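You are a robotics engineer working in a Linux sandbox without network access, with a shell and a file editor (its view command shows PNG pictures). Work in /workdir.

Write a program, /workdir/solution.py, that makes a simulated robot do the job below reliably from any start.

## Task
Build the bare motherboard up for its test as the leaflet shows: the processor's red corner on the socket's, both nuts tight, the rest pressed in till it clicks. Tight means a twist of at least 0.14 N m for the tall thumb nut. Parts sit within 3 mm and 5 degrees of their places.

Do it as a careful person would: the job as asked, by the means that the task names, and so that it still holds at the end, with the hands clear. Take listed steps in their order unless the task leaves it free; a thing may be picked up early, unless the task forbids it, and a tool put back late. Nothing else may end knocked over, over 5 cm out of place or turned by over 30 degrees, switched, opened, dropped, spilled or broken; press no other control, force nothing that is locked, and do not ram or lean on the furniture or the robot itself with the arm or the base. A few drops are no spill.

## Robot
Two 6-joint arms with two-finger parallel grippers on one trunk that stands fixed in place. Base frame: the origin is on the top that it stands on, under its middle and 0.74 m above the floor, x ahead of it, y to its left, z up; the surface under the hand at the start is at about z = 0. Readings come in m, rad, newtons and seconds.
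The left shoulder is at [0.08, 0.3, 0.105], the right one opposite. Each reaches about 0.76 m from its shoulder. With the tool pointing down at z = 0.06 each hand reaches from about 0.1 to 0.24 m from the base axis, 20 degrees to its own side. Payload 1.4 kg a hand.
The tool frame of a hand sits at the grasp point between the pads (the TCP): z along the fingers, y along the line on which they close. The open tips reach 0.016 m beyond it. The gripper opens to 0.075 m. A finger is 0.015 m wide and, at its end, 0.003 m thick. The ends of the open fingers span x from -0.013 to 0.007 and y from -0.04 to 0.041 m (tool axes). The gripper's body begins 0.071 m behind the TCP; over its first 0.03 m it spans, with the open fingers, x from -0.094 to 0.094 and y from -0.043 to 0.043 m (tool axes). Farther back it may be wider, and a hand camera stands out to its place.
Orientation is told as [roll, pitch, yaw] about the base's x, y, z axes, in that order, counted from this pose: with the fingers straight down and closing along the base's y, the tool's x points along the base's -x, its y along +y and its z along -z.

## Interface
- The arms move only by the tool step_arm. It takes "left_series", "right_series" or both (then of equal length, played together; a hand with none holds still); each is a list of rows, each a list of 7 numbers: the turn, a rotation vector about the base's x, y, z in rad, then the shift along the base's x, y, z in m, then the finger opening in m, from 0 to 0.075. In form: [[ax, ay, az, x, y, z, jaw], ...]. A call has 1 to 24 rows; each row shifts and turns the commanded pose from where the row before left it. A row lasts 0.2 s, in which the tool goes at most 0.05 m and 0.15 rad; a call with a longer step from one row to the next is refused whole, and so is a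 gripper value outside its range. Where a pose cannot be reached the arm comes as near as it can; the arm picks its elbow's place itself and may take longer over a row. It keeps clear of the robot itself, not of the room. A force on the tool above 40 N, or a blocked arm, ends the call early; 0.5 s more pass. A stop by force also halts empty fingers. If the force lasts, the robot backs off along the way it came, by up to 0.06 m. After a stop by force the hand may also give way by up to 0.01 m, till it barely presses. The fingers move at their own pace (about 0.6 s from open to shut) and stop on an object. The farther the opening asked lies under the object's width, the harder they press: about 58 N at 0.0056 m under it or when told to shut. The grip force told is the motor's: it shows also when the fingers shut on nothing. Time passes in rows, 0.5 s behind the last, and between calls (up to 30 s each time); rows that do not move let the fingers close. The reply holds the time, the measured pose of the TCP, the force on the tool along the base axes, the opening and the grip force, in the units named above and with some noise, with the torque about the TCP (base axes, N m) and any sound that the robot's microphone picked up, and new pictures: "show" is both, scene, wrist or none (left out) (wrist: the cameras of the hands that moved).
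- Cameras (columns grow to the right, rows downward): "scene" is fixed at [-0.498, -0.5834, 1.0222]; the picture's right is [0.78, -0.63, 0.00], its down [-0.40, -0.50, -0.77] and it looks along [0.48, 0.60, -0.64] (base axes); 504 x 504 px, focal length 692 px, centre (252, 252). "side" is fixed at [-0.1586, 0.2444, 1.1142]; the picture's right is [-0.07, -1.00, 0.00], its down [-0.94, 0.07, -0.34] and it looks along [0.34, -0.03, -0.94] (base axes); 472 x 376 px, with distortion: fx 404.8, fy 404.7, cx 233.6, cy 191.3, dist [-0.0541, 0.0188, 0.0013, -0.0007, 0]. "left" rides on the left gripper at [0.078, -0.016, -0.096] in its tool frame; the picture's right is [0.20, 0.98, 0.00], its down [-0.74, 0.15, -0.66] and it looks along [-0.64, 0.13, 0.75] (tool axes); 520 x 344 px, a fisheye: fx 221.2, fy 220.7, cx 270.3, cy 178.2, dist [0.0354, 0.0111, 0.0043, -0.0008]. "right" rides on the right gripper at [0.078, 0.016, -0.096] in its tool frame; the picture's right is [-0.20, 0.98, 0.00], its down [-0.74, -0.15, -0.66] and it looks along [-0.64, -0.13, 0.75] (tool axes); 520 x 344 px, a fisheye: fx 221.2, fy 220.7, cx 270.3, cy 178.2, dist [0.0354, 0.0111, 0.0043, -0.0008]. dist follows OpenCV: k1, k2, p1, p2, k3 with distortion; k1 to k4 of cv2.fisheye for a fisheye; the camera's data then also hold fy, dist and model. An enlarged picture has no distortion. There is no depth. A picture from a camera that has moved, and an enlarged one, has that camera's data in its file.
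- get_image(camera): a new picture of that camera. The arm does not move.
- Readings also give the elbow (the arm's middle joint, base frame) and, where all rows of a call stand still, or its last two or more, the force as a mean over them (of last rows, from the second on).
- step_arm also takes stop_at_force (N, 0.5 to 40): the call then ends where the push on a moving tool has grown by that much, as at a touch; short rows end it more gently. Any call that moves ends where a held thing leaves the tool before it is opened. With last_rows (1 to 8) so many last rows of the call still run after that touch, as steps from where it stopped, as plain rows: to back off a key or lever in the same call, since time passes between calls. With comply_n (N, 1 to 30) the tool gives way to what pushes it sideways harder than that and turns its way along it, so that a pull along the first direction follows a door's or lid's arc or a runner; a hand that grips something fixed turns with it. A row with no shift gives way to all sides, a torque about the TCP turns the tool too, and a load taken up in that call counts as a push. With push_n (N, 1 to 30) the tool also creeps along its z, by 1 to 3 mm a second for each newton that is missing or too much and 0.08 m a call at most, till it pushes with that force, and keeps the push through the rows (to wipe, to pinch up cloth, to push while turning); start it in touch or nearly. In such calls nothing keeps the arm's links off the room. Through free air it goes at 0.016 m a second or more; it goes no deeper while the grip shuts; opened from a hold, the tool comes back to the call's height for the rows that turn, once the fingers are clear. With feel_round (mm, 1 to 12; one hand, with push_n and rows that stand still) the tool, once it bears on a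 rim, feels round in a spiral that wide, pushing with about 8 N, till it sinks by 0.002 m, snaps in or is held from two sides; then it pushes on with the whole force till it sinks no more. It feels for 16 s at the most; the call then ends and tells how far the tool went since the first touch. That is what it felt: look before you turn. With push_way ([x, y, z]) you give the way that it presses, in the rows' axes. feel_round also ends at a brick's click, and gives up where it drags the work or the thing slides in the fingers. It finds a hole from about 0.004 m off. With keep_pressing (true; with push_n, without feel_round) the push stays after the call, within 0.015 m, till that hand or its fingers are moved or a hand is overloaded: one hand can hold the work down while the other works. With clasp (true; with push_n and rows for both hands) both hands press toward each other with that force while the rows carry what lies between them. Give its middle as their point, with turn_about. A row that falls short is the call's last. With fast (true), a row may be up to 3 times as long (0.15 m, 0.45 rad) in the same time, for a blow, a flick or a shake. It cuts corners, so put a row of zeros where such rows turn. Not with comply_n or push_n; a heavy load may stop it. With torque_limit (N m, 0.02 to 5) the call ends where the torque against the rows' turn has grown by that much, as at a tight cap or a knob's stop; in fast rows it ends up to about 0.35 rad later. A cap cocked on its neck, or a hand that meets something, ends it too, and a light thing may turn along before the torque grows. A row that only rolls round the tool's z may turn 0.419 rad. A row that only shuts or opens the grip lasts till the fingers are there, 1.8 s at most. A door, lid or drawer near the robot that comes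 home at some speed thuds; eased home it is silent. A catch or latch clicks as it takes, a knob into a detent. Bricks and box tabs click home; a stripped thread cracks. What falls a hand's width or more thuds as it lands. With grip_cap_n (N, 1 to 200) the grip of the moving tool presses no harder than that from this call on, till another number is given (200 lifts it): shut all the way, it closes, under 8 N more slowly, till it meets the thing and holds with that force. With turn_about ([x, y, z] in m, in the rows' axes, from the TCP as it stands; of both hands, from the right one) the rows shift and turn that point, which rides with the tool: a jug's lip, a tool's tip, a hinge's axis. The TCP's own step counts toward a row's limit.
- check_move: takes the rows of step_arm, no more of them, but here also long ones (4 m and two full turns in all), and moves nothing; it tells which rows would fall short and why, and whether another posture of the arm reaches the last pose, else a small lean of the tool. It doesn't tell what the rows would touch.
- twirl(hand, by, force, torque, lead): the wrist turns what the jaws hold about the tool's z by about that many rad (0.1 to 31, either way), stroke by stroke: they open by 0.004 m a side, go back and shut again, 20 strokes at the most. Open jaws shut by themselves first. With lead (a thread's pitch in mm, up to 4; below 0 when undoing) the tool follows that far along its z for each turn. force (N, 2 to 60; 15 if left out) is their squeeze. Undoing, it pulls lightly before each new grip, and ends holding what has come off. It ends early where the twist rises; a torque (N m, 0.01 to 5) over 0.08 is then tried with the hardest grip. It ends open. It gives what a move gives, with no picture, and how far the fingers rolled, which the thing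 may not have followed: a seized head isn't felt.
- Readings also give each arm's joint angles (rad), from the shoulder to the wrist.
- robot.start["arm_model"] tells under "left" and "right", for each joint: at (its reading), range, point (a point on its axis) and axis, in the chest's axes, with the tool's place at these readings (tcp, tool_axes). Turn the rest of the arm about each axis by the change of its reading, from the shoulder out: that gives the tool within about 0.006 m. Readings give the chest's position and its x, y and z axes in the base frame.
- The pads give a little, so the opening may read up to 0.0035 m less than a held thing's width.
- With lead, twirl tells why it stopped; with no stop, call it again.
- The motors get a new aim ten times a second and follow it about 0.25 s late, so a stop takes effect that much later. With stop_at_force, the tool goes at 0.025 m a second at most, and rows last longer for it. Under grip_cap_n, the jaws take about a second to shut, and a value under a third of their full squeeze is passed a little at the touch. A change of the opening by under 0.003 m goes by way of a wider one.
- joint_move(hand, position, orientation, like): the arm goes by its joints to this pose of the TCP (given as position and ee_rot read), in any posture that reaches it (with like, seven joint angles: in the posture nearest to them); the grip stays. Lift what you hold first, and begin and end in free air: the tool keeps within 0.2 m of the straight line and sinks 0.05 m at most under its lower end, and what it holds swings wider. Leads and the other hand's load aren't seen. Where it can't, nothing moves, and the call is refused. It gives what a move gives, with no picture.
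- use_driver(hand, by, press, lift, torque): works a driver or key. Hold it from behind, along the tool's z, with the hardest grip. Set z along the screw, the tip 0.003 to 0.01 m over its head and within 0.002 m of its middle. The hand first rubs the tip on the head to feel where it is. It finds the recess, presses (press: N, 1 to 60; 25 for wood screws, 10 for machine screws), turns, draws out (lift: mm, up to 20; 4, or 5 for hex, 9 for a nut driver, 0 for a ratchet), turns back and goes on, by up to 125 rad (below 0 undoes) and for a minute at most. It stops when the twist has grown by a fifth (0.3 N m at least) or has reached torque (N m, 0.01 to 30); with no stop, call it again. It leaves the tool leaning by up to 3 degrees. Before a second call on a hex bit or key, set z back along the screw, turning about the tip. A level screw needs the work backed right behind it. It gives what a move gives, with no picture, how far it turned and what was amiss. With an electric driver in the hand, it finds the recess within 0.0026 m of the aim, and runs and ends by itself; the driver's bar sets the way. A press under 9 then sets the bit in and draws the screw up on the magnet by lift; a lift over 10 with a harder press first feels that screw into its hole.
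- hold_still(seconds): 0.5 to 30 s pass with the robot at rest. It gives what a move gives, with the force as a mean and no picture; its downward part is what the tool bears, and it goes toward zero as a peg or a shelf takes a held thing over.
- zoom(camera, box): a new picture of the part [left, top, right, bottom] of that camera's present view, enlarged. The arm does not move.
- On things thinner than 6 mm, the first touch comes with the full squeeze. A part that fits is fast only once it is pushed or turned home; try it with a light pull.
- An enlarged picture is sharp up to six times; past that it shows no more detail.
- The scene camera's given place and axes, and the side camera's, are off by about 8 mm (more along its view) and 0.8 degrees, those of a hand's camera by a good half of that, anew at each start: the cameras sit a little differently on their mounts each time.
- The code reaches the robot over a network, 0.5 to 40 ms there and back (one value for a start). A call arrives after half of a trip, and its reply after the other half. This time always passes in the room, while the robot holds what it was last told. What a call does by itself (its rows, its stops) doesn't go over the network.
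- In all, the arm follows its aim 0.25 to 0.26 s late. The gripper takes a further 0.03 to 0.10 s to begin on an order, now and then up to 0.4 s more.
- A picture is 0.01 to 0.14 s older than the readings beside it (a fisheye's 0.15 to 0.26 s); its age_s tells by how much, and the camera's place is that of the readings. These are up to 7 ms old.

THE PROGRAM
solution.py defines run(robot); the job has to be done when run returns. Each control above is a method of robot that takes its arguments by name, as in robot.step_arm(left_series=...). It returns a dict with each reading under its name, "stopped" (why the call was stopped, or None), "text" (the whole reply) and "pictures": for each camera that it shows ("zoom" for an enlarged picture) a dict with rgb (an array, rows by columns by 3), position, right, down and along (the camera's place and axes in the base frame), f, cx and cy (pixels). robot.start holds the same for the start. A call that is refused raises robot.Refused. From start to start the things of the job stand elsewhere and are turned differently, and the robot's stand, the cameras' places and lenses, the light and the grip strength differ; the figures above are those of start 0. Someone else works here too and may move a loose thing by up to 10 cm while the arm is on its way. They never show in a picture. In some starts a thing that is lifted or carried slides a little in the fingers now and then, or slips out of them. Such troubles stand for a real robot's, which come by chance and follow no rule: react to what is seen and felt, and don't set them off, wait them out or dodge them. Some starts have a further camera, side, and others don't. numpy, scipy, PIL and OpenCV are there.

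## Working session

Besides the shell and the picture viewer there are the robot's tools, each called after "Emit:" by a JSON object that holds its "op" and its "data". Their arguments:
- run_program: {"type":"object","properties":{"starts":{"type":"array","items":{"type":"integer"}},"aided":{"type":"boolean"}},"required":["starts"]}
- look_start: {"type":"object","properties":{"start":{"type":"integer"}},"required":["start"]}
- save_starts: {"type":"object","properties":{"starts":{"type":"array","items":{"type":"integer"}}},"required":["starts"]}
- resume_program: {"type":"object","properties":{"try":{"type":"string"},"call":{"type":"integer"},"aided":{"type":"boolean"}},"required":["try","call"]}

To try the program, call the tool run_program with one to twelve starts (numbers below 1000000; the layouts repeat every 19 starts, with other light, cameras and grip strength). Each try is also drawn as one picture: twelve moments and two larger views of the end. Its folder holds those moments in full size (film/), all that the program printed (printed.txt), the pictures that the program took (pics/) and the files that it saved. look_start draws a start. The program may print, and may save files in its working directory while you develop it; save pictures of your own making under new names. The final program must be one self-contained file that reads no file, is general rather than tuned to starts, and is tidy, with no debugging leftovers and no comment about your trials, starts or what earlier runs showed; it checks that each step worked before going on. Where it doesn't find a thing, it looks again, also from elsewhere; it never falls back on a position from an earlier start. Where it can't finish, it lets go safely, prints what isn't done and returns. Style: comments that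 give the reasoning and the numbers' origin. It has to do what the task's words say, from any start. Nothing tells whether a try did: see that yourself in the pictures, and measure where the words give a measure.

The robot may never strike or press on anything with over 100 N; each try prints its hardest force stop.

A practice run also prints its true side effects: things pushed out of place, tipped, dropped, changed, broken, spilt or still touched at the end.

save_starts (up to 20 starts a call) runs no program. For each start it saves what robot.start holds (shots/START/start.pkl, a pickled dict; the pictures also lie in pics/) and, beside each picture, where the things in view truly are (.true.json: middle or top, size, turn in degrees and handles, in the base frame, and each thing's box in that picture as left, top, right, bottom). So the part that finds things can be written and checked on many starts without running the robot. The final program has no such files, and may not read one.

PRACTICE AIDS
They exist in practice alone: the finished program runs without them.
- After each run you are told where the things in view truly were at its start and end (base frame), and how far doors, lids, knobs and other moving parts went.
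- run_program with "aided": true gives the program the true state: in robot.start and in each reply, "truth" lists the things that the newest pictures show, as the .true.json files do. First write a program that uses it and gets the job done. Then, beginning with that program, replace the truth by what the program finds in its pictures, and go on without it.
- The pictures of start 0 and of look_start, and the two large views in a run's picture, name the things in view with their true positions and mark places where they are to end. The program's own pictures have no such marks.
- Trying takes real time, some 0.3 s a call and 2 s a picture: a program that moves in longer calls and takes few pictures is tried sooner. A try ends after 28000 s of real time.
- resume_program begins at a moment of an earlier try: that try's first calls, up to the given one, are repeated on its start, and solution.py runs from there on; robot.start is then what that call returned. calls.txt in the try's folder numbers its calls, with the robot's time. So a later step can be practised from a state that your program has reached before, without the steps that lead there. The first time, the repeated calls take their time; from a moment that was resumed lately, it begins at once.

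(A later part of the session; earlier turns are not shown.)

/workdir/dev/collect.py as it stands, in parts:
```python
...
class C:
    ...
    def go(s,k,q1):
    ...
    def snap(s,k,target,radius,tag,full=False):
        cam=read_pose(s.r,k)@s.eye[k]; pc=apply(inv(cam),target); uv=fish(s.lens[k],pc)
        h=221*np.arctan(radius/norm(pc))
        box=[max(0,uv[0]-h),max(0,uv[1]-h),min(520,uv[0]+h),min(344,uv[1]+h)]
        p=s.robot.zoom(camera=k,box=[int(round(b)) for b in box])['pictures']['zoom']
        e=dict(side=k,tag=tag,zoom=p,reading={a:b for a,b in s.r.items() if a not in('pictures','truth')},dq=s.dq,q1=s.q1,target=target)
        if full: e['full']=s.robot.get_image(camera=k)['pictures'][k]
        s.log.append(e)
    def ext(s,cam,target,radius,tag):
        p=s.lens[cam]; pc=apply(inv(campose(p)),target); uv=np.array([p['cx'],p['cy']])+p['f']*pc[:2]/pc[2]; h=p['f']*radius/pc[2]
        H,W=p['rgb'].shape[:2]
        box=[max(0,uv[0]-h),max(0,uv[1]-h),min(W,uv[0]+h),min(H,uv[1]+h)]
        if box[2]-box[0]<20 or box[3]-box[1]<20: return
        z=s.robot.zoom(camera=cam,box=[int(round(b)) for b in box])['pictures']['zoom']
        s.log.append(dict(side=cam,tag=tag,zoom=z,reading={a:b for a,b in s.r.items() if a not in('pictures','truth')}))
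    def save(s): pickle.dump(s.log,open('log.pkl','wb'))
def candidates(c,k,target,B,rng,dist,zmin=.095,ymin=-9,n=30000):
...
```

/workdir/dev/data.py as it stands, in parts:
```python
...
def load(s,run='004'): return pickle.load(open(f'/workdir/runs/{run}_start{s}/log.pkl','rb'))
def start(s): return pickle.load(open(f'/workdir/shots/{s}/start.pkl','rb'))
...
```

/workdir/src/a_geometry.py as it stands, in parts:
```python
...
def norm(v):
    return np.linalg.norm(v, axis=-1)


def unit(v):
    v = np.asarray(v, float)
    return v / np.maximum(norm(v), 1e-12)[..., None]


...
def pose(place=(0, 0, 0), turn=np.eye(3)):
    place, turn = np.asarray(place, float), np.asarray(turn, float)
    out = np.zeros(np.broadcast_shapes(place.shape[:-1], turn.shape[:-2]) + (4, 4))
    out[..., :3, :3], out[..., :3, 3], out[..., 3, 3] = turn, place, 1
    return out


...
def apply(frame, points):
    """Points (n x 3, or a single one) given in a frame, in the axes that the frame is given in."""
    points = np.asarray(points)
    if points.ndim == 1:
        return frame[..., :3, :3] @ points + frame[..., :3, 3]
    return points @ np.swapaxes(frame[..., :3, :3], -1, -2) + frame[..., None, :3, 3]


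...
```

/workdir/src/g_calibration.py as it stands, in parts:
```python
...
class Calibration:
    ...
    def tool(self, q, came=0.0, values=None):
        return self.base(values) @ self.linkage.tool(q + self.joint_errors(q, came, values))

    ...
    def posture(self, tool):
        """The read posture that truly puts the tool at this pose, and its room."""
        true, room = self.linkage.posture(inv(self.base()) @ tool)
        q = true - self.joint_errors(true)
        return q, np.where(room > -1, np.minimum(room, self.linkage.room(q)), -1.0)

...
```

```bash
cd /workdir; cat dev/collect.py dev/data.py dev/sfm.py dev/poses004.py dev/show_truth.py
```

```text
import sys,os,pickle,time; sys.path.insert(0,'/workdir/src')
from b_kinematics import *
def campose(p): return pose(p['position'],np.array([p['right'],p['down'],p['along']]).T)
def fish(p,pc):
    r=np.hypot(pc[...,0],pc[...,1]); th=np.arctan2(r,pc[...,2]); k=p['dist']
    td=th*(1+k[0]*th**2+k[1]*th**4+k[2]*th**6+k[3]*th**8)
    return np.stack([p['cx']+p['f']*td*pc[...,0]/r,p['cy']+p['fy']*td*pc[...,1]/r],-1)
class C:
    def __init__(s,robot):
        s.robot=robot; s.r=robot.start
        st=int(os.getcwd().split('start')[-1].split('_')[0]); s.st=st
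        s.L={k:Linkage(s.r['arm_model'][k],np.array(s.r['chest position'])) for k in('left','right')}
        s.lens={k:s.r['pictures'][k] for k in s.r['pictures']}
        s.eye={k:inv(read_pose(s.r,k))@campose(s.lens[k]) for k in s.L}
        s.log=[]; s.jaw={'left':.075,'right':.075}
    def q(s,k): return s.L[k].posture(read_pose(s.r,k))[0]
    def go(s,k,q1):
        L=s.L[k]; q0=s.q(k)
        for n in range(1,60):
            T=L.tool(q0+(q1-q0)*np.linspace(0,1,n+1)[:,None]); st=step_between(T[:-1],T[1:])
            if norm(st[:,:3]).max()<.14 and norm(st[:,3:]).max()<.04: break
        rows=[list(map(float,x))+[s.jaw[k]] for x in st]+[[0]*6+[s.jaw[k]]]*2
        for i in range(0,len(rows),24):
            s.r=s.robot.step_arm(**{k+'_series':rows[i:i+24]})
            if s.r['stopped'] or 'reach' in s.r['text']: print('!!',s.r['stopped'],[l for l in s.r['text'].split('\n') if 'reach' in l])
        s.dq=q1-q0; s.q1=q1
    def snap(s,k,target,radius,tag,full=False):
        cam=read_pose(s.r,k)@s.eye[k]; pc=apply(inv(cam),target); uv=fish(s.lens[k],pc)
        h=221*np.arctan(radius/norm(pc))
        box=[max(0,uv[0]-h),max(0,uv[1]-h),min(520,uv[0]+h),min(344,uv[1]+h)]
        p=s.robot.zoom(camera=k,box=[int(round(b)) for b in box])['pictures']['zoom']
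        e=dict(side=k,tag=tag,zoom=p,reading={a:b for a,b in s.r.items() if a not in('pictures','truth')},dq=s.dq,q1=s.q1,target=target)
        if full: e['full']=s.robot.get_image(camera=k)['pictures'][k]
        s.log.append(e)
    def ext(s,cam,target,radius,tag):
        p=s.lens[cam]; pc=apply(inv(campose(p)),target); uv=np.array([p['cx'],p['cy']])+p['f']*pc[:2]/pc[2]; h=p['f']*radius/pc[2]
        H,W=p['rgb'].shape[:2]
        box=[max(0,uv[0]-h),max(0,uv[1]-h),min(W,uv[0]+h),min(H,uv[1]+h)]
        if box[2]-box[0]<20 or box[3]-box[1]<20: return
        z=s.robot.zoom(camera=cam,box=[int(round(b)) for b in box])['pictures']['zoom']
        s.log.append(dict(side=cam,tag=tag,zoom=z,reading={a:b for a,b in s.r.items() if a not in('pictures','truth')}))
    def save(s): pickle.dump(s.log,open('log.pkl','wb'))
def candidates(c,k,target,B,rng,dist,zmin=.095,ymin=-9,n=30000):
    L=c.L[k]
    R=rot(Z*rng.uniform(-np.pi,np.pi,(n,1)))@rot(np.c_[rng.uniform(-.5,.5,n),rng.uniform(-.6,.5,n),np.zeros(n)])@np.diag([-1.,1,-1])
    ray=unit(np.c_[rng.uniform(-.3,.3,n),rng.uniform(-.6,-.3,n),np.ones(n)])*rng.uniform(*dist,(n,1))
    loc=apply(c.eye[k],ray)
    T=pose(target-np.einsum('nij,nj->ni',R,loc),R)
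    q,room=L.posture(T)
    pts=apply(T,np.array([[0,-.04,.016],[0,.04,.016],[.1,0,-.08],[-.094,.043,-.07],[-.094,-.043,-.07],[-.044,0,-.166],[-.044,0,-.24]]))
    ok=(room>.08)&(pts[...,2].min(1)>zmin-.016)&((pts[...,0]+np.array([0,0,.02,0,0,.07,.05])-.35*pts[...,2]).max(1)<B[0]+.16)&(pts[...,1].min(1)>ymin)
    ok&=(norm((pts-L.foot)[...,:2]).min(1)>.13)&(norm(pts[...,:2]).min(1)>.12)&(q[:,2]<2.2)
    return q[ok],T[ok]
def run(robot):
    c=C(robot); rng=np.random.default_rng(c.st)
    truth=robot.start['truth']
    cpu=[t for t in truth if t['name']=='test processor'][0]['centre']; B=np.array([cpu[0]+.115,cpu[1]+.178,.025])
    t0=time.time()
    c.r=robot.step_arm(right_series=[[0,0,0,0,0,.02,.075]]*2+[[0,-.1,0,0,0,.04,.075]]*2,left_series=[[0,0,0,0,0,.008,.075]]*4)
    print('lift',time.time()-t0); t0=time.time()
    park=np.array([0,-.35,1.5,1.5,0,0])
    c.go('right',park); print('park',time.time()-t0,c.r['time_s']); t0=time.time()
    c.r=robot.hold_still(seconds=1); print('hold',time.time()-t0)
    cloth_y={0:-.215,12:-.367,16:-.515}.get(c.st,-.415)
    def tour(k,qs):
        qs=list(qs); out=[]; cur=c.q(k)
        while qs:
            i=np.argmin([np.abs(q-cur).max() for q in qs]); cur=qs.pop(i); out.append(cur)
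        return out
    def safe_go(k,q):
        L=c.L[k]; q0=c.q(k); T=L.tool(q0+(q-q0)*np.linspace(0,1,20)[:,None])
        if T[:,2,3].min()<.09 or abs(q0[0]-q[0])>.5:
            mid=(q0+q)/2; mid[1]=min(mid[1]-.25,.3); mid[2]=1.3; mid[3]=1.4; c.go(k,mid)
        c.go(k,q)
    for k in ('left','right'):
        ymin=cloth_y+.19
        if k=='left' and c.st in (0,1,2) or k=='right' and c.st==16:
            q,T=candidates(c,k,B,B,rng,(.2,.33),ymin=ymin)
            for qq in tour(k,q[:20]):
                safe_go(k,qq); c.snap(k,B,.115,'board',full=True)
        if k=='left' and c.st in (3,12):
            for off in ([.03,-.04],[-.06,-.09],[-.06,0.02],[-.06,.09],[-.01,.075],[.06,.085],[.07,-.04]):
                tg=B+[*off,0]; q,T=candidates(c,k,tg,B,rng,(.15,.19),zmin=.08,ymin=ymin)
                for qq in tour(k,q[:3]):
                    safe_go(k,qq); c.snap(k,tg,.055,'boardpart')
        todo=[t for t in truth if 'size' in t and 'motherboard' not in t['name'] and ((t['centre'][1]>-.04)==(k=='left'))]
        todo.sort(key=lambda t:abs(np.arctan2(t['centre'][1]-c.L[k].foot[1],t['centre'][0]-.06)+(2 if k=='left' else -2)))
        for t in todo:
            tg=np.array(t['centre']); q,T=candidates(c,k,tg,B,rng,(.16,.22),ymin=ymin)
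            if len(q)<3: print('none for',t['name']); continue
            d=unit(apply(T,c.eye[k][:3,3])-tg); pick=[int(np.argmax(d[:,2]))]
            for _ in range(2): pick.append(int(np.argmin((d@d[pick].T).max(1))))
            for qq in tour(k,q[pick]):
                safe_go(k,qq); c.snap(k,tg,max(t['size'])/2*.8+.018,t['name'])
        qq=c.q(k); c.go(k,np.r_[qq[0],park[1:]]); c.go(k,park)
    c.save()
import sys,pickle; sys.path.insert(0,'/workdir/src'); sys.path.insert(0,'/workdir/dev')
from b_kinematics import *
from mont import mont
np.set_printoptions(precision=4,suppress=True,linewidth=170)
def load(s,run='004'): return pickle.load(open(f'/workdir/runs/{run}_start{s}/log.pkl','rb'))
def start(s): return pickle.load(open(f'/workdir/shots/{s}/start.pkl','rb'))
def campose(p):
    R=np.array([p['right'],p['down'],p['along']]).T; u,_,v=np.linalg.svd(R)
    return pose(p['position'],u@v)
from data import *
from scipy.optimize import least_squares
from scipy.sparse import lil_matrix
BY={0:.275,1:.075,2:.075,3:.075,12:.125,16:-.025}
def proj(p,C,P):
    c=apply(inv(C),P); return np.stack([p['cx']-.5+p['f']*c[...,0]/c[...,2],p['cy']-.5+p['f']*c[...,1]/c[...,2]],-1)
def rectify(p,C,x0,x1,y0,y1,z,res):
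    xs=np.arange(x1,x0,-res); ys=np.arange(y1,y0,-res)
    P=np.stack(np.broadcast_arrays(xs[:,None],ys[None],z),-1)
    uv=proj(p,C,P.reshape(-1,3)).reshape(len(xs),len(ys),2).astype(np.float32)
    return cv2.remap(p['rgb'],uv,None,cv2.INTER_CUBIC),P,uv
if __name__=='__main__':
    views=[]
    for s in (0,1,2,16,3,12):
        for i,e in enumerate(load(s)):
            if e['tag'].startswith('board'):
                views.append(dict(s=s,i=i,p=e['zoom'],C=shifted(campose(e['zoom']),[-.33,-BY[s],-.022])))
    sift=cv2.SIFT_create(contrastThreshold=.015); res=.0004
    def feats(v):
        im,P,uv=rectify(v['p'],v['C'],-.14,.14,-.16,.16,0,res)
        g=cv2.cvtColor(im,cv2.COLOR_RGB2GRAY).astype(np.float32)+8; g=np.clip(g/cv2.GaussianBlur(g,(0,0),15)*90,0,255).astype(np.uint8)
        k=sift.detect(g,(cv2.erode((im.sum(2)>0).astype(np.uint8),np.ones((9,9)))))
        for a in k: a.angle=0; a.size=max(a.size,5)
        k=list({a.pt:a for a in k}.values())
        k,d=sift.compute(g,k); pt=np.array([a.pt for a in k])
        v['xy']=np.c_[.14-pt[:,1]*res,.16-pt[:,0]*res,np.zeros(len(pt))]; v['uv']=proj(v['p'],v['C'],v['xy']); v['d']=d
    for v in views: feats(v)
    bf=cv2.BFMatcher()
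    def match(a,b):
        m=[x for x,y in bf.knnMatch(a['d'],b['d'],k=2) if x.distance<.85*y.distance]
        m=np.array([(x.queryIdx,x.trainIdx) for x in m]).reshape(-1,2).astype(int); m=m[norm(a['xy'][m[:,0]]-b['xy'][m[:,1]])<.05]
        if len(m)<10: return m[:0]
        H,inl=cv2.findHomography(a['xy'][m[:,0],:2]*1e3,b['xy'][m[:,1],:2]*1e3,cv2.RANSAC,.35,maxIters=5000)
        return m[inl.ravel()>0] if inl is not None and inl.sum()>=12 else m[:0]
    cand=sorted([v for v in views[:80]],key=lambda v:-unit(v['C'][:3,3])[2])[:5]
    best=max(cand,key=lambda r:sum(len(match(r,v)) for v in views[::8]))
    obs=[]; ok=[]
    for j,v in enumerate(views):
        m=match(best,v)
        if len(m):
            p=v['p']; K=np.array([[p['f'],0,p['cx']-.5],[0,p['f'],p['cy']-.5],[0,0,1]]); Ci=inv(v['C'])
            _,r,t=cv2.solvePnP(best['xy'][m[:,0]],v['uv'][m[:,1]],K,None,rotvec(Ci).reshape(3,1).copy(),Ci[:3,3].reshape(3,1).copy(),True)
            v['C1']=inv(pose(t.ravel(),rot(r.ravel()))); obs+=[(len(ok),a,*v['uv'][b]) for a,b in m]; ok.append(v)
    obs=np.array(obs); ids,cnt=np.unique(obs[:,1],return_counts=True); ids=ids[cnt>=6]; obs=obs[np.isin(obs[:,1],ids)]
    ci=obs[:,0].astype(int); pi=np.searchsorted(ids,obs[:,1]); P=best['xy'][ids.astype(int)].copy()
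    print(len(ok),len(views),len(P),len(obs),np.bincount(ci))
    C=np.array([v['C1'] for v in ok]); f=np.array([v['p']['f'] for v in ok]); cc=np.array([[v['p']['cx']-.5,v['p']['cy']-.5] for v in ok])
    def res_(C,P):
        c=np.einsum('nji,nj->ni',C[ci,:3,:3],P[pi]-C[ci,:3,3]); return cc[ci]+f[ci,None]*c[:,:2]/c[:,2:]-obs[:,2:]
    import scipy.sparse as sp
    for it in range(25):
        r=res_(C,P); w=1/np.sqrt(1+(norm(r)/.5)**2); rows=[];cols=[];vals=[]
        for k in range(8):
            e=np.eye(8)[k]*1e-6; J=(res_(nudged(C,e[:6]),P+np.r_[e[6:],0])-r)/1e-6*w[:,None]
            rows+= [np.arange(2*len(r))]; cols+=[np.repeat(ci*6+k if k<6 else len(C)*6+pi*2+k-6,2)]; vals+=[J.ravel()]
        J=sp.csr_matrix((np.concatenate(vals),(np.concatenate(rows),np.concatenate(cols))))
        dx=-np.linalg.solve((J.T@J).toarray()+np.eye(J.shape[1])*10,J.T@(r*w[:,None]).ravel())
        C=nudged(C,dx[:len(C)*6].reshape(-1,6)); P[:,:2]+=dx[len(C)*6:].reshape(-1,2)
    print('median px',np.median(norm(r)))
    pickle.dump({(v['s'],v['i']):(c,n) for v,c,n in zip(ok,C,np.bincount(ci))},open('/workdir/dev/sfm.pkl','wb')); print(best['s'],best['i'])
from fit0 import *
from g_calibration import *
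from sfm import BY
_,CP=pickle.load(open('board1.pkl','rb')); m=Shape(board_solids()[1:],1.0); out={}
w=np.array([0,0,.01]);l=np.array([.1,0,0]); c=np.zeros((6,6)); c[:3,:3]=np.outer(w,w); assert np.allclose(carried(c,l)[3:,2]/.01,np.cross(w,l))
for s in (0,1,2,16,3,12):
    lg=load(s); d=start(s); cal=None
    for i,e in enumerate(lg):
        if (s,i) not in CP: continue
        side=e['side']
        if cal is None:
            L=Linkage(d['arm_model'][side],np.array(d['chest position'])); E=inv(read_pose(d,side))@campose(d['pictures'][side]); cal=Calibration(L,E); cal.told_base=pose([-.33,-BY[s],0])
        v=View(e['zoom'],shifted(CP[s,i],[0,0,.005])); F,q=fit(v,m,np.eye(4),ranges=(8,6,4,3,3,3),n=1500); C=inv(F)@v.pose; out[s,i]=(C,1)
        cal.sights.append((L.posture(campose(e['zoom'])@inv(E))[0],np.tanh(e['dq'][0]/.01),C,whitener(carried(spread(.002,.0003),C[:3,3]))))
    cal.learn(); cal.learn()
    r=np.array([step_between(cal.camera(q,c),C) for q,c,C,_ in cal.sights]); print(s,'rms',np.median(np.abs(r),0)*1.48/np.r_[[DEG]*3,[MM]*3],'\n   base',cal.values[:6]*1e3,'play',cal.values[-6:]*1e3,'comp',cal.values[-12:-6]*1e3)
    for i,e in enumerate(lg):
        if (s,i) not in out:
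            out[s,i]=(cal.camera(L.posture(campose(e['zoom'])@inv(E))[0],np.tanh(e['dq'][0]/.01)),2) if e['side']==side else (cal.told_base@campose(e['zoom']),3)
pickle.dump(out,open('poses004.pkl','wb'))
import json,glob,pickle,sys
import numpy as np
from collections import defaultdict
def truth(s):
    th={}
    for f in glob.glob(f'shots/{s}/pics/*.true.json'):
        for t in json.load(open(f))['things']:
            th[(t['name'],tuple(t['centre']))]=t
    return list(th.values())
if __name__=='__main__':
    short={'test processor':'cpu','socket frame':'frm','heat sink cooler':'cool','tall thumb nut':'nut','clip-on fan':'fan','silver memory stick':'mem','graphics card':'gfx','network card':'net','square heat sink':'sq','long heat sink':'lng','boot stick':'boot','buzzer':'buz','start button plug':'btn'}
    for group in (['cpu','frm','cool','mem','boot'],['nut','fan','sq','lng'],['gfx','net','buz','btn']):
        print(group,'(mm rel. to board centre; x,y,z,yaw,tilt)')
        for s in range(19):
            T=truth(s)
            c=[t for t in T if t['name']=='test processor'][0]['centre']
            b=np.array([c[0]+.115,c[1]+.178,0])
            out=f'{s} B({b[0]*1000:.0f},{b[1]*1000:.0f}) '
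            for g in group:
                for t in T:
                    if short.get(t['name'])==g:
                        p=(np.array(t['centre'])-b)*1000
                        out+=f"{g}[{p[0]:.0f} {p[1]:.0f} {p[2]:.0f} {t['yaw']:.0f} {t['tilt']}] "
            print(out)
```

View /workdir/start0/pics/000_scene.png

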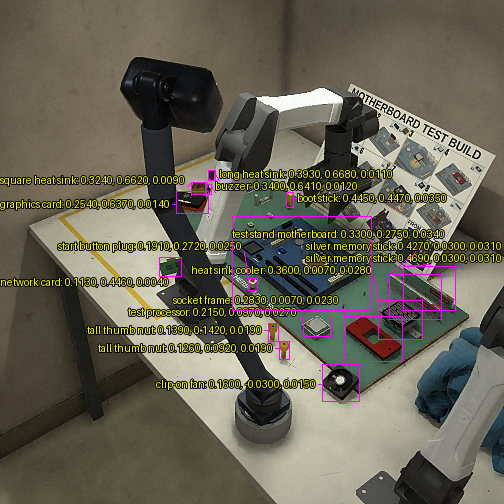

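View /workdir/start0/pics/000_left.png

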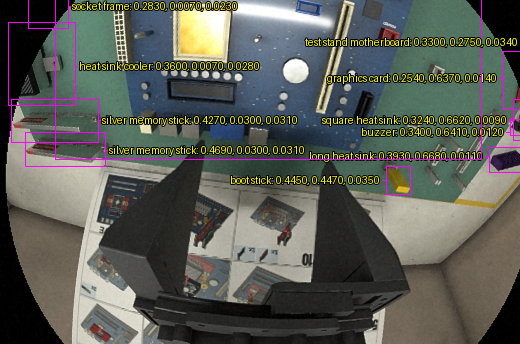

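```bash
cd /workdir; python3 dev/show_truth.py; cat dev/mont.py; python3 - <<'E'
import json
d=json.load(open('shots/1/pics/000_scene.true.json'))
print([k for k in d]); 
for t in d['things'][:4]: print(t)
print([t['name'] for t in d['things']])
E
```

```text
['cpu', 'frm', 'cool', 'mem', 'boot'] (mm rel. to board centre; x,y,z,yaw,tilt)
0 B(330,275) cpu[-115 -178 27 -90 0] frm[-47 -268 23 -90 0] cool[30 -268 28 -90 0] mem[139 -245 31 -90 3] mem[97 -245 31 -90 3] boot[115 172 35 -90 0] 
1 B(330,75) cpu[-115 -178 27 -90 0] frm[-47 -268 23 -90 0] cool[30 -268 28 -90 0] mem[139 -245 31 -90 3] mem[97 -245 31 -90 3] boot[115 172 35 -90 0] 
2 B(330,75) cpu[-115 -178 27 -90 0] frm[-47 -268 23 -90 0] cool[30 -268 28 -90 0] mem[139 -245 31 -90 3] mem[97 -245 31 -90 3] boot[115 172 35 -90 0] 
3 B(330,75) cpu[-115 -178 27 -90 0] frm[-47 -268 23 -90 0] cool[-178 -273 19 109 10] mem[139 -245 31 -90 3] mem[97 -245 31 -90 3] boot[115 172 35 -90 0] 
4 B(330,175) cpu[-115 -178 27 -90 0] frm[-47 -268 23 -90 0] cool[-183 -308 16 -88 0] mem[139 -245 31 -90 3] mem[97 -245 31 -90 3] boot[115 172 35 -90 0] 
5 B(330,75) cpu[-115 -178 27 -90 0] frm[-47 -268 23 -90 0] cool[211 -300 16 -107 0] mem[139 -245 31 -90 3] mem[97 -245 31 -90 3] boot[115 172 35 -90 0] 
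6 B(330,75) cpu[-115 -178 27 -90 0] frm[-47 -268 23 -90 0] cool[30 -268 28 -90 0] mem[139 -245 31 -90 3] mem[97 -245 31 -90 3] boot[115 172 35 -90 0] 
7 B(280,-75) cpu[-115 -178 27 -90 0] frm[-47 -268 23 -90 0] cool[30 -268 28 -90 0] mem[139 -245 31 -90 3] mem[97 -245 31 -90 3] boot[115 172 35 -90 0] 
8 B(330,75) cpu[-115 -178 27 -90 0] frm[-47 -268 23 -90 0] cool[30 -268 28 -90 0] mem[139 -245 31 -90 3] mem[97 -245 31 -90 3] boot[115 172 35 -90 0] 
9 B(330,275) cpu[-115 -178 27 -90 0] frm[-47 -268 23 -90 0] cool[30 -268 28 -90 0] mem[139 -245 31 -90 3] mem[97 -245 31 -90 3] boot[115 172 35 -90 0] 
10 B(330,275) cpu[-115 -178 27 -90 0] frm[-47 -268 23 -90 0] cool[30 -268 28 -90 0] mem[139 -245 31 -90 3] mem[97 -245 31 -90 3] boot[115 172 35 -90 0] 
11 B(330,-25) cpu[-115 -178 27 -90 0] frm[-47 -268 23 -90 0] cool[30 -268 28 -90 0] mem[139 -245 31 -90 3] mem[97 -245 31 -90 3] boot[115 172 35 -90 0] 
12 B(330,125) cpu[-115 -178 27 -90 0] frm[-47 -268 23 -90 0] cool[30 -268 28 -90 0] mem[139 -245 31 -90 3] mem[97 -245 31 -90 3] boot[115 172 35 -90 0] 
13 B(330,-25) cpu[-115 -178 27 -90 0] frm[-47 -268 23 -90 0] cool[30 -268 28 -90 0] mem[139 -245 31 -90 3] mem[97 -245 31 -90 3] boot[115 172 35 -90 0] 
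14 B(330,175) cpu[-115 -178 27 -90 0] frm[-47 -268 23 -90 0] cool[30 -268 28 -90 0] mem[139 -245 31 -90 3] mem[97 -245 31 -90 3] boot[115 172 35 -90 0] 
15 B(330,175) cpu[-115 -178 27 -90 0] frm[-47 -268 23 -90 0] cool[-205 -283 16 -62 0] mem[139 -245 31 -90 3] mem[97 -245 31 -90 3] boot[115 172 35 -90 0] 
16 B(330,-25) cpu[-115 -178 27 -90 0] frm[-47 -268 23 -90 0] cool[30 -268 28 -90 0] mem[139 -245 31 -90 3] mem[97 -245 31 -90 3] boot[115 172 35 -90 0] 
17 B(330,125) cpu[-115 -178 27 -90 0] frm[-47 -268 23 -90 0] cool[30 -268 28 -90 0] mem[139 -245 31 -90 3] mem[97 -245 31 -90 3] boot[115 172 35 -90 0] 
18 B(330,75) cpu[-115 -178 27 -90 0] frm[-47 -268 23 -90 0] cool[30 -268 28 -90 0] mem[139 -245 31 -90 3] mem[97 -245 31 -90 3] boot[115 172 35 -90 0] 
['nut', 'fan', 'sq', 'lng'] (mm rel. to board centre; x,y,z,yaw,tilt)
0 B(330,275) nut[-191 -133 19 41 0] nut[-204 -183 19 -109 0] fan[-170 -305 15 94 17] sq[-6 387 9 48 0] lng[63 393 11 114 0] 
1 B(330,75) nut[-180 12 19 -119 0] nut[-170 -232 19 -167 0] fan[-173 -344 15 171 16] sq[-4 352 15 82 27] lng[-46 288 23 -17 0] 
2 B(330,75) nut[-174 -300 19 145 0] nut[-238 101 7 80 82] fan[-182 -179 14 -143 11] sq[-52 241 21 0 0] lng[-148 307 23 98 0] 
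3 B(330,75) nut[-160 18 19 -115 0] nut[-165 -79 19 -145 0] fan[202 -264 8 -134 0] sq[-175 84 16 -4 90] lng[-175 146 18 171 15] 
4 B(330,175) nut[27 -367 19 -128 0] nut[-181 -99 19 -130 0] fan[-186 -189 14 144 11] sq[-164 325 17 -140 25] lng[-81 375 11 -165 0] 
5 B(330,75) nut[147 -119 31 124 0] nut[44 -275 31 -161 0] fan[-177 -213 15 -50 12] sq[-136 30 21 -13 0] lng[-178 261 11 57 0] 
6 B(330,75) nut[30 -345 19 69 0] nut[-47 158 31 134 0] fan[-130 -312 20 -14 0] sq[-140 219 21 144 0] lng[145 106 23 74 0] 
7 B(280,-75) nut[-187 -86 19 119 0] nut[-132 -67 31 14 0] fan[110 -349 16 89 22] sq[-28 179 21 60 0] lng[-118 179 23 -143 0] 
8 B(330,75) nut[-9 -350 19 36 0] nut[-144 -7 31 -110 0] fan[-144 -355 16 162 15] sq[-190 219 9 104 0] lng[21 348 21 -97 21] 
9 B(330,275) nut[-150 -98 31 50 0] nut[-142 -247 31 -28 0] fan[-139 -319 20 -175 0] sq[-134 33 21 -168 0] lng[-22 364 17 94 14] 
10 B(330,275) nut[-171 -326 19 123 0] nut[-143 -106 31 32 0] fan[-196 -201 8 -133 0] sq[124 347 18 -129 28] lng[55 325 23 -51 0] 
11 B(330,-25) nut[157 -14 31 47 0] nut[63 -146 31 -40 0] fan[-173 -128 15 121 13] sq[193 251 9 38 0] lng[-169 253 11 -77 0] 
12 B(330,125) nut[-124 -346 19 88 0] nut[176 -301 19 131 0] fan[-186 -233 14 -114 11] sq[-153 358 15 124 27] lng[-181 223 17 7 14] 
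13 B(330,-25) nut[-174 -22 19 88 0] nut[176 -294 19 174 0] fan[-184 -317 8 -172 0] sq[-169 293 15 177 27] lng[-187 122 11 -20 0] 
14 B(330,175) nut[-214 -203 19 18 0] nut[-153 -109 31 10 0] fan[-148 -304 20 -132 0] sq[-18 313 21 16 0] lng[-9 381 11 -88 0] 
15 B(330,175) nut[59 -239 31 168 0] nut[-12 -152 31 -166 0] fan[-207 -163 8 37 0] sq[130 252 21 155 0] lng[-164 69 20 -166 21] 
16 B(330,-25) nut[150 117 31 -176 0] nut[-170 -54 19 95 0] fan[-120 -356 15 -109 15] sq[-146 -2 21 -67 0] lng[-134 103 23 -115 0] 
17 B(330,125) nut[-208 -195 19 -123 0] nut[123 -153 31 -162 0] fan[-181 -291 14 -104 12] sq[-51 202 21 25 0] lng[-193 168 11 77 0] 
18 B(330,75) nut[204 -298 19 106 0] nut[-195 61 19 1 0] fan[-200 -159 8 -90 0] sq[-144 331 21 -168 0] lng[-179 15 17 -9 14] 
['gfx', 'net', 'buz', 'btn'] (mm rel. to board centre; x,y,z,yaw,tilt)
0 B(330,275) gfx[-76 362 14 -90 91] net[-217 171 4 -22 90] buz[10 366 12 65 180] btn[-139 -3 25 15 0] 
1 B(330,75) gfx[137 41 18 89 90] net[120 334 14 -90 95] buz[68 -158 24 163 0] btn[-215 163 13 113 0] 
2 B(330,75) gfx[68 398 10 -120 90] net[135 69 17 -180 89] buz[-163 -57 12 41 0] btn[-70 332 25 94 0] 
3 B(330,75) gfx[-3 387 10 -54 90] net[148 19 16 90 90] buz[-90 258 24 -102 0] btn[40 239 25 171 0] 
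4 B(330,175) gfx[-116 202 18 0 88] net[1 387 4 -65 90] buz[-144 66 24 85 0] btn[-78 305 25 -122 0] 
5 B(330,75) gfx[-82 222 18 30 90] net[-116 390 5 -135 90] buz[-78 160 24 11 0] btn[96 222 25 -1 0] 
6 B(330,75) gfx[66 370 18 90 86] net[-163 42 14 20 81] buz[-17 373 12 -179 0] btn[-144 -50 25 12 0] 
7 B(280,-75) gfx[20 336 22 106 90] net[140 -81 16 -106 90] buz[-104 297 24 -159 0] btn[150 193 25 10 0] 
8 B(330,75) gfx[-12 212 23 -161 98] net[167 274 16 162 107] buz[-146 350 12 150 0] btn[-161 -70 13 131 0] 
9 B(330,275) gfx[-160 278 14 0 90] net[-183 165 5 -98 90] buz[-189 55 12 -18 0] btn[162 195 25 90 0] 
10 B(330,275) gfx[-133 428 10 -69 90] net[-173 270 13 -149 90] btn[-49 143 25 74 0] 
11 B(330,-25) gfx[12 378 12 -103 90] net[-127 377 5 -169 90] buz[19 -142 24 -2 0] btn[103 372 13 144 0] 
12 B(330,125) gfx[-26 355 19 90 78] net[118 297 36 -133 32] buz[77 213 18 -85 90] btn[-53 158 25 -136 0] 
13 B(330,-25) gfx[129 366 18 90 85] net[25 258 18 37 92] buz[-123 334 24 -127 0] btn[-61 161 25 -153 0] 
14 B(330,175) gfx[104 355 14 -90 93] net[-175 302 13 -162 90] buz[51 267 24 -23 0] btn[-16 214 25 81 0] 
15 B(330,175) gfx[-162 218 17 -12 104] net[124 75 20 142 99] buz[19 359 12 -40 0] btn[-176 329 13 166 0] 
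16 B(330,-25) gfx[-165 294 18 180 62] net[81 343 32 121 0] buz[22 372 12 5 0] btn[161 24 25 170 0] 
17 B(330,125) gfx[-76 334 22 92 90] net[94 362 10 -72 73] buz[-149 -89 24 -98 0] btn[90 195 25 -76 0] 
18 B(330,75) gfx[101 369 12 -116 90] net[-107 371 11 -94 75] buz[-151 147 24 -95 0] btn[145 -91 25 -160 0] 
import sys
from PIL import Image
def mont(files,out,cols=2,scale=1.0):
    ims=[Image.open(f).convert('RGB') if isinstance(f,str) else Image.fromarray(f) for f in files]
    ims=[i.resize((int(i.width*scale),int(i.height*scale)),Image.LANCZOS) for i in ims]
    w=max(i.width for i in ims);h=max(i.height for i in ims)
    rows=(len(ims)+cols-1)//cols
    M=Image.new('RGB',(w*cols,h*rows))
    for k,i in enumerate(ims): M.paste(i,((k%cols)*w,(k//cols)*h))
    M.save(out)
if __name__=='__main__':
    mont(sys.argv[4:],sys.argv[1],int(sys.argv[2]),float(sys.argv[3]))
['time_s', 'things']
{'name': 'test processor', 'centre': [0.215, -0.103, 0.027], 'size': [0.038, 0.038, 0.006], 'yaw': -90.0, 'tilt': 0, 'foot_top_z': [0.024, 0.03], 'box': [284, 339, 314, 364]}
{'name': 'socket frame', 'centre': [0.283, -0.193, 0.023], 'size': [0.104, 0.052, 0.009], 'yaw': -90.0, 'tilt': 0, 'foot_top_z': [0.018, 0.027], 'box': [330, 333, 381, 382]}
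{'name': 'heat sink cooler', 'centre': [0.36, -0.193, 0.028], 'size': [0.104, 0.054, 0.032], 'yaw': -90.0, 'tilt': 0, 'foot_top_z': [0.012, 0.044], 'box': [362, 311, 393, 347]}
{'name': 'tall thumb nut', 'centre': [0.15, 0.087, 0.019], 'size': [0.018, 0.018, 0.037], 'yaw': -119.0, 'tilt': 0, 'foot_top_z': [0.0, 0.037], 'box': [196, 303, 206, 321]}
['test processor', 'socket frame', 'heat sink cooler', 'tall thumb nut', 'tall thumb nut', 'clip-on fan', 'silver memory stick', 'silver memory stick', 'graphics card', 'network card', 'square heat sink', 'long heat sink', 'boot stick', 'buzzer', 'start button plug', 'blue staff t-shirt']
```

```bash
cd /workdir; cat > dev/collect2.py <<'E'
from collect import *
def look_pose(c,k,target,dirn,dist,rng,n=20000,zmin=.1,ray_y=(-.6,-.35),free=1.2):
    """posture whose camera is near target+dirn*dist"""
    L=c.L[k]
    R=rot(Z*rng.uniform(-np.pi,np.pi,(n,1)))@rot(np.c_[rng.uniform(-free,free,n),rng.uniform(-2.2,free,n),np.zeros(n)])@np.diag([-1.,1,-1])
    ray=unit(np.c_[rng.uniform(-.2,.2,n),rng.uniform(*ray_y,n),np.ones(n)])*dist
    T=pose(target-np.einsum('nij,nj->ni',R,apply(c.eye[k],ray)),R)
    q,room=L.posture(T); d=unit(apply(T,c.eye[k][:3,3])-target)
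    pts=apply(T,np.array([[0,-.04,.016],[0,.04,.016],[.1,0,-.08],[-.094,.043,-.07],[-.094,-.043,-.07],[-.044,0,-.166],[-.044,0,-.24]]))
    ok=(room>.08)&(pts[...,2].min(1)>zmin)&((pts[...,0]+np.array([0,0,.02,0,0,.07,.05])-.35*pts[...,2]).max(1)<c.B[0]+.16)&(norm(pts[...,:2]).min(1)>.13)&(q[:,2]<2.3)
    sc=np.where(ok,d@unit(dirn),-9); i=sc.argmax(); return q[i],sc[i]
def run(robot):
    c=C(robot); rng=np.random.default_rng(c.st)
    truth=robot.start['truth']
    cpu=[t for t in truth if t['name']=='test processor'][0]['centre']; B=c.B=np.array([cpu[0]+.115,cpu[1]+.178,.025])
    c.r=robot.step_arm(right_series=[[0,0,0,0,0,.02,.075]]*2+[[0,-.1,0,0,0,.04,.075]]*2,left_series=[[0,0,0,0,0,.008,.075]]*4)
    park=np.array([0,-.35,1.5,1.5,0,0])
    c.go('right',park); c.go('left',park)
    def raw(k,box,tag,cam=None):
        p=robot.zoom(camera=cam or k,box=box)['pictures']['zoom']
        c.log.append(dict(side=cam or k,tag=tag,zoom=p,reading={a:b for a,b in c.r.items() if a not in('pictures','truth')},dq=c.dq,q1=c.q1))
    def safe_go(k,q):
        L=c.L[k]; q0=c.q(k); T=L.tool(q0+(q-q0)*np.linspace(0,1,20)[:,None])
        if T[:,2,3].min()<.09 or abs(q0[0]-q[0])>.5:
            mid=(q0+q)/2; mid[1]=min(mid[1]-.25,.3); mid[2]=1.3; mid[3]=1.4; c.go(k,mid)
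        c.go(k,q)
    def tour(k,qs):
        qs=list(qs); out=[]; cur=c.q(k)
        while qs:
            i=np.argmin([np.abs(q-cur).max() for q in qs]); cur=qs.pop(i); out.append(cur)
        return out
    down=np.diag([-1.,1,-1])
    if c.st%19 in (7,):
        # fingers over the plain table
        for k,p in (('left',[.3,.38,.09]),('right',[.3,-.1,.13])):
            if k=='left': p=[.45,.25,.1]
            c.go(k,c.L[k].posture(pose(p,down))[0])
            for j in (.075,.05,.03,.012,0):
                c.jaw[k]=j; c.r=robot.step_arm(**{k+'_series':[[0]*6+[j]]*4}); raw(k,[150,90,400,340],'fingers'); raw(k,[180,110,350,220],'tips')
            c.jaw[k]=.075; c.go(k,park)
    if c.st%19==11:
        # left hand shown to the right camera
        tgt=np.array([.3,.06,.2])
        for j,(yaw,pitch,roll) in enumerate([(0,0,0),(-.8,0,0),(-1.57,0,0),(.8,0,0),(1.3,0,0),(-2.3,0,0),(-1.57,-1.2,0),(-1.57,-1.2,1.57),(-1.57,-1.2,-1.57),(0,-1.2,0),(0,-1.2,1.57),(0,-1.2,-1.57)]):
            R=rot(Z*yaw)@rot(Y*pitch)@down@rot(Z*roll); T=pose(tgt-R@[-.02,0,-.07],R); q,room=c.L['left'].posture(T)
            if room<.02: print('no',j); continue
            c.go('left',q)
            if j==0:
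                qq,sc=look_pose(c,'right',tgt,[-.1,-1,.1],.36,rng,n=200000,zmin=.17,ray_y=(-.5,-.4),free=1.8); print(sc); c.go('right',qq)
            c.r=robot.hold_still(seconds=.5)
            c.snap('right',tgt,.15,'hand'); c.snap('right',T[:3,3]-R[:,2]*.025,.07,'handtips'); c.ext('scene',tgt+[0,0,.04],.2,'handscene')
        c.go('right',park); c.go('left',park)
        c.ext('scene',np.array([.15,.3,.2]),.3,'arm'); c.ext('scene',np.array([.15,-.3,.2]),.3,'arm')
    if c.st%19==4:
        k='left'
        for y,z in ((.15,.19),(.05,.19),(-.05,.19),(-.15,.19),(.15,.11),(.05,.11),(-.05,.11),(-.15,.11),(.15,.04),(.05,.04),(-.05,.04),(-.15,.04)):
            tg=np.array([B[0]+.19+.36*z,B[1]+y-.009,z]); q,sc=look_pose(c,k,tg,[-1,0,.5],.24,rng,n=100000,free=1.5); 
            if sc>0: safe_go(k,q); c.snap(k,tg,.065,'leaflet')
        c.go(k,park)
    if c.st%19 in (9,13):
        k='left' if c.st%19==9 else 'right'; ymin=B[1]-.49+.19
        q,T=candidates(c,k,B,B,rng,(.2,.33),ymin=ymin)
        for qq in tour(k,q[:14]):
            safe_go(k,qq); c.snap(k,B,.115,'board')
        for off in ([(.055,.287),(.085,.23),(.115,.172),(.025,.172),(-.14,.32),(.14,.32)] if k=='left' else [(0,-.158),(-.115,-.178),(-.047,-.268),(.03,-.268),(.118,-.2),(.118,-.29),(-.14,-.32)]):
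            tg=B+[*off,0]; q,T=candidates(c,k,tg,B,rng,(.17,.24),ymin=ymin)
            keep=apply(T,np.array([-.044,0,-.2]))[:,1]<B[1]+.37; q,T=q[keep],T[keep]
            if len(q)<4: print('none',off); continue
            d=unit(apply(T,c.eye[k][:3,3])-tg); pick=[int(np.argmax(d[:,2]))]
            for _ in range(3): pick.append(int(np.argmin((d@d[pick].T).max(1))))
            for qq in tour(k,q[pick]):
                safe_go(k,qq); c.snap(k,tg,.07,'holder'); 
        qq=c.q(k); c.go(k,np.r_[qq[0],park[1:]]); c.go(k,park)
    c.save()
E
cat > solution.py <<'E'
import sys; sys.path.insert(0,'/workdir/dev')
from collect2 import run
E
```

```text
(no output)
```

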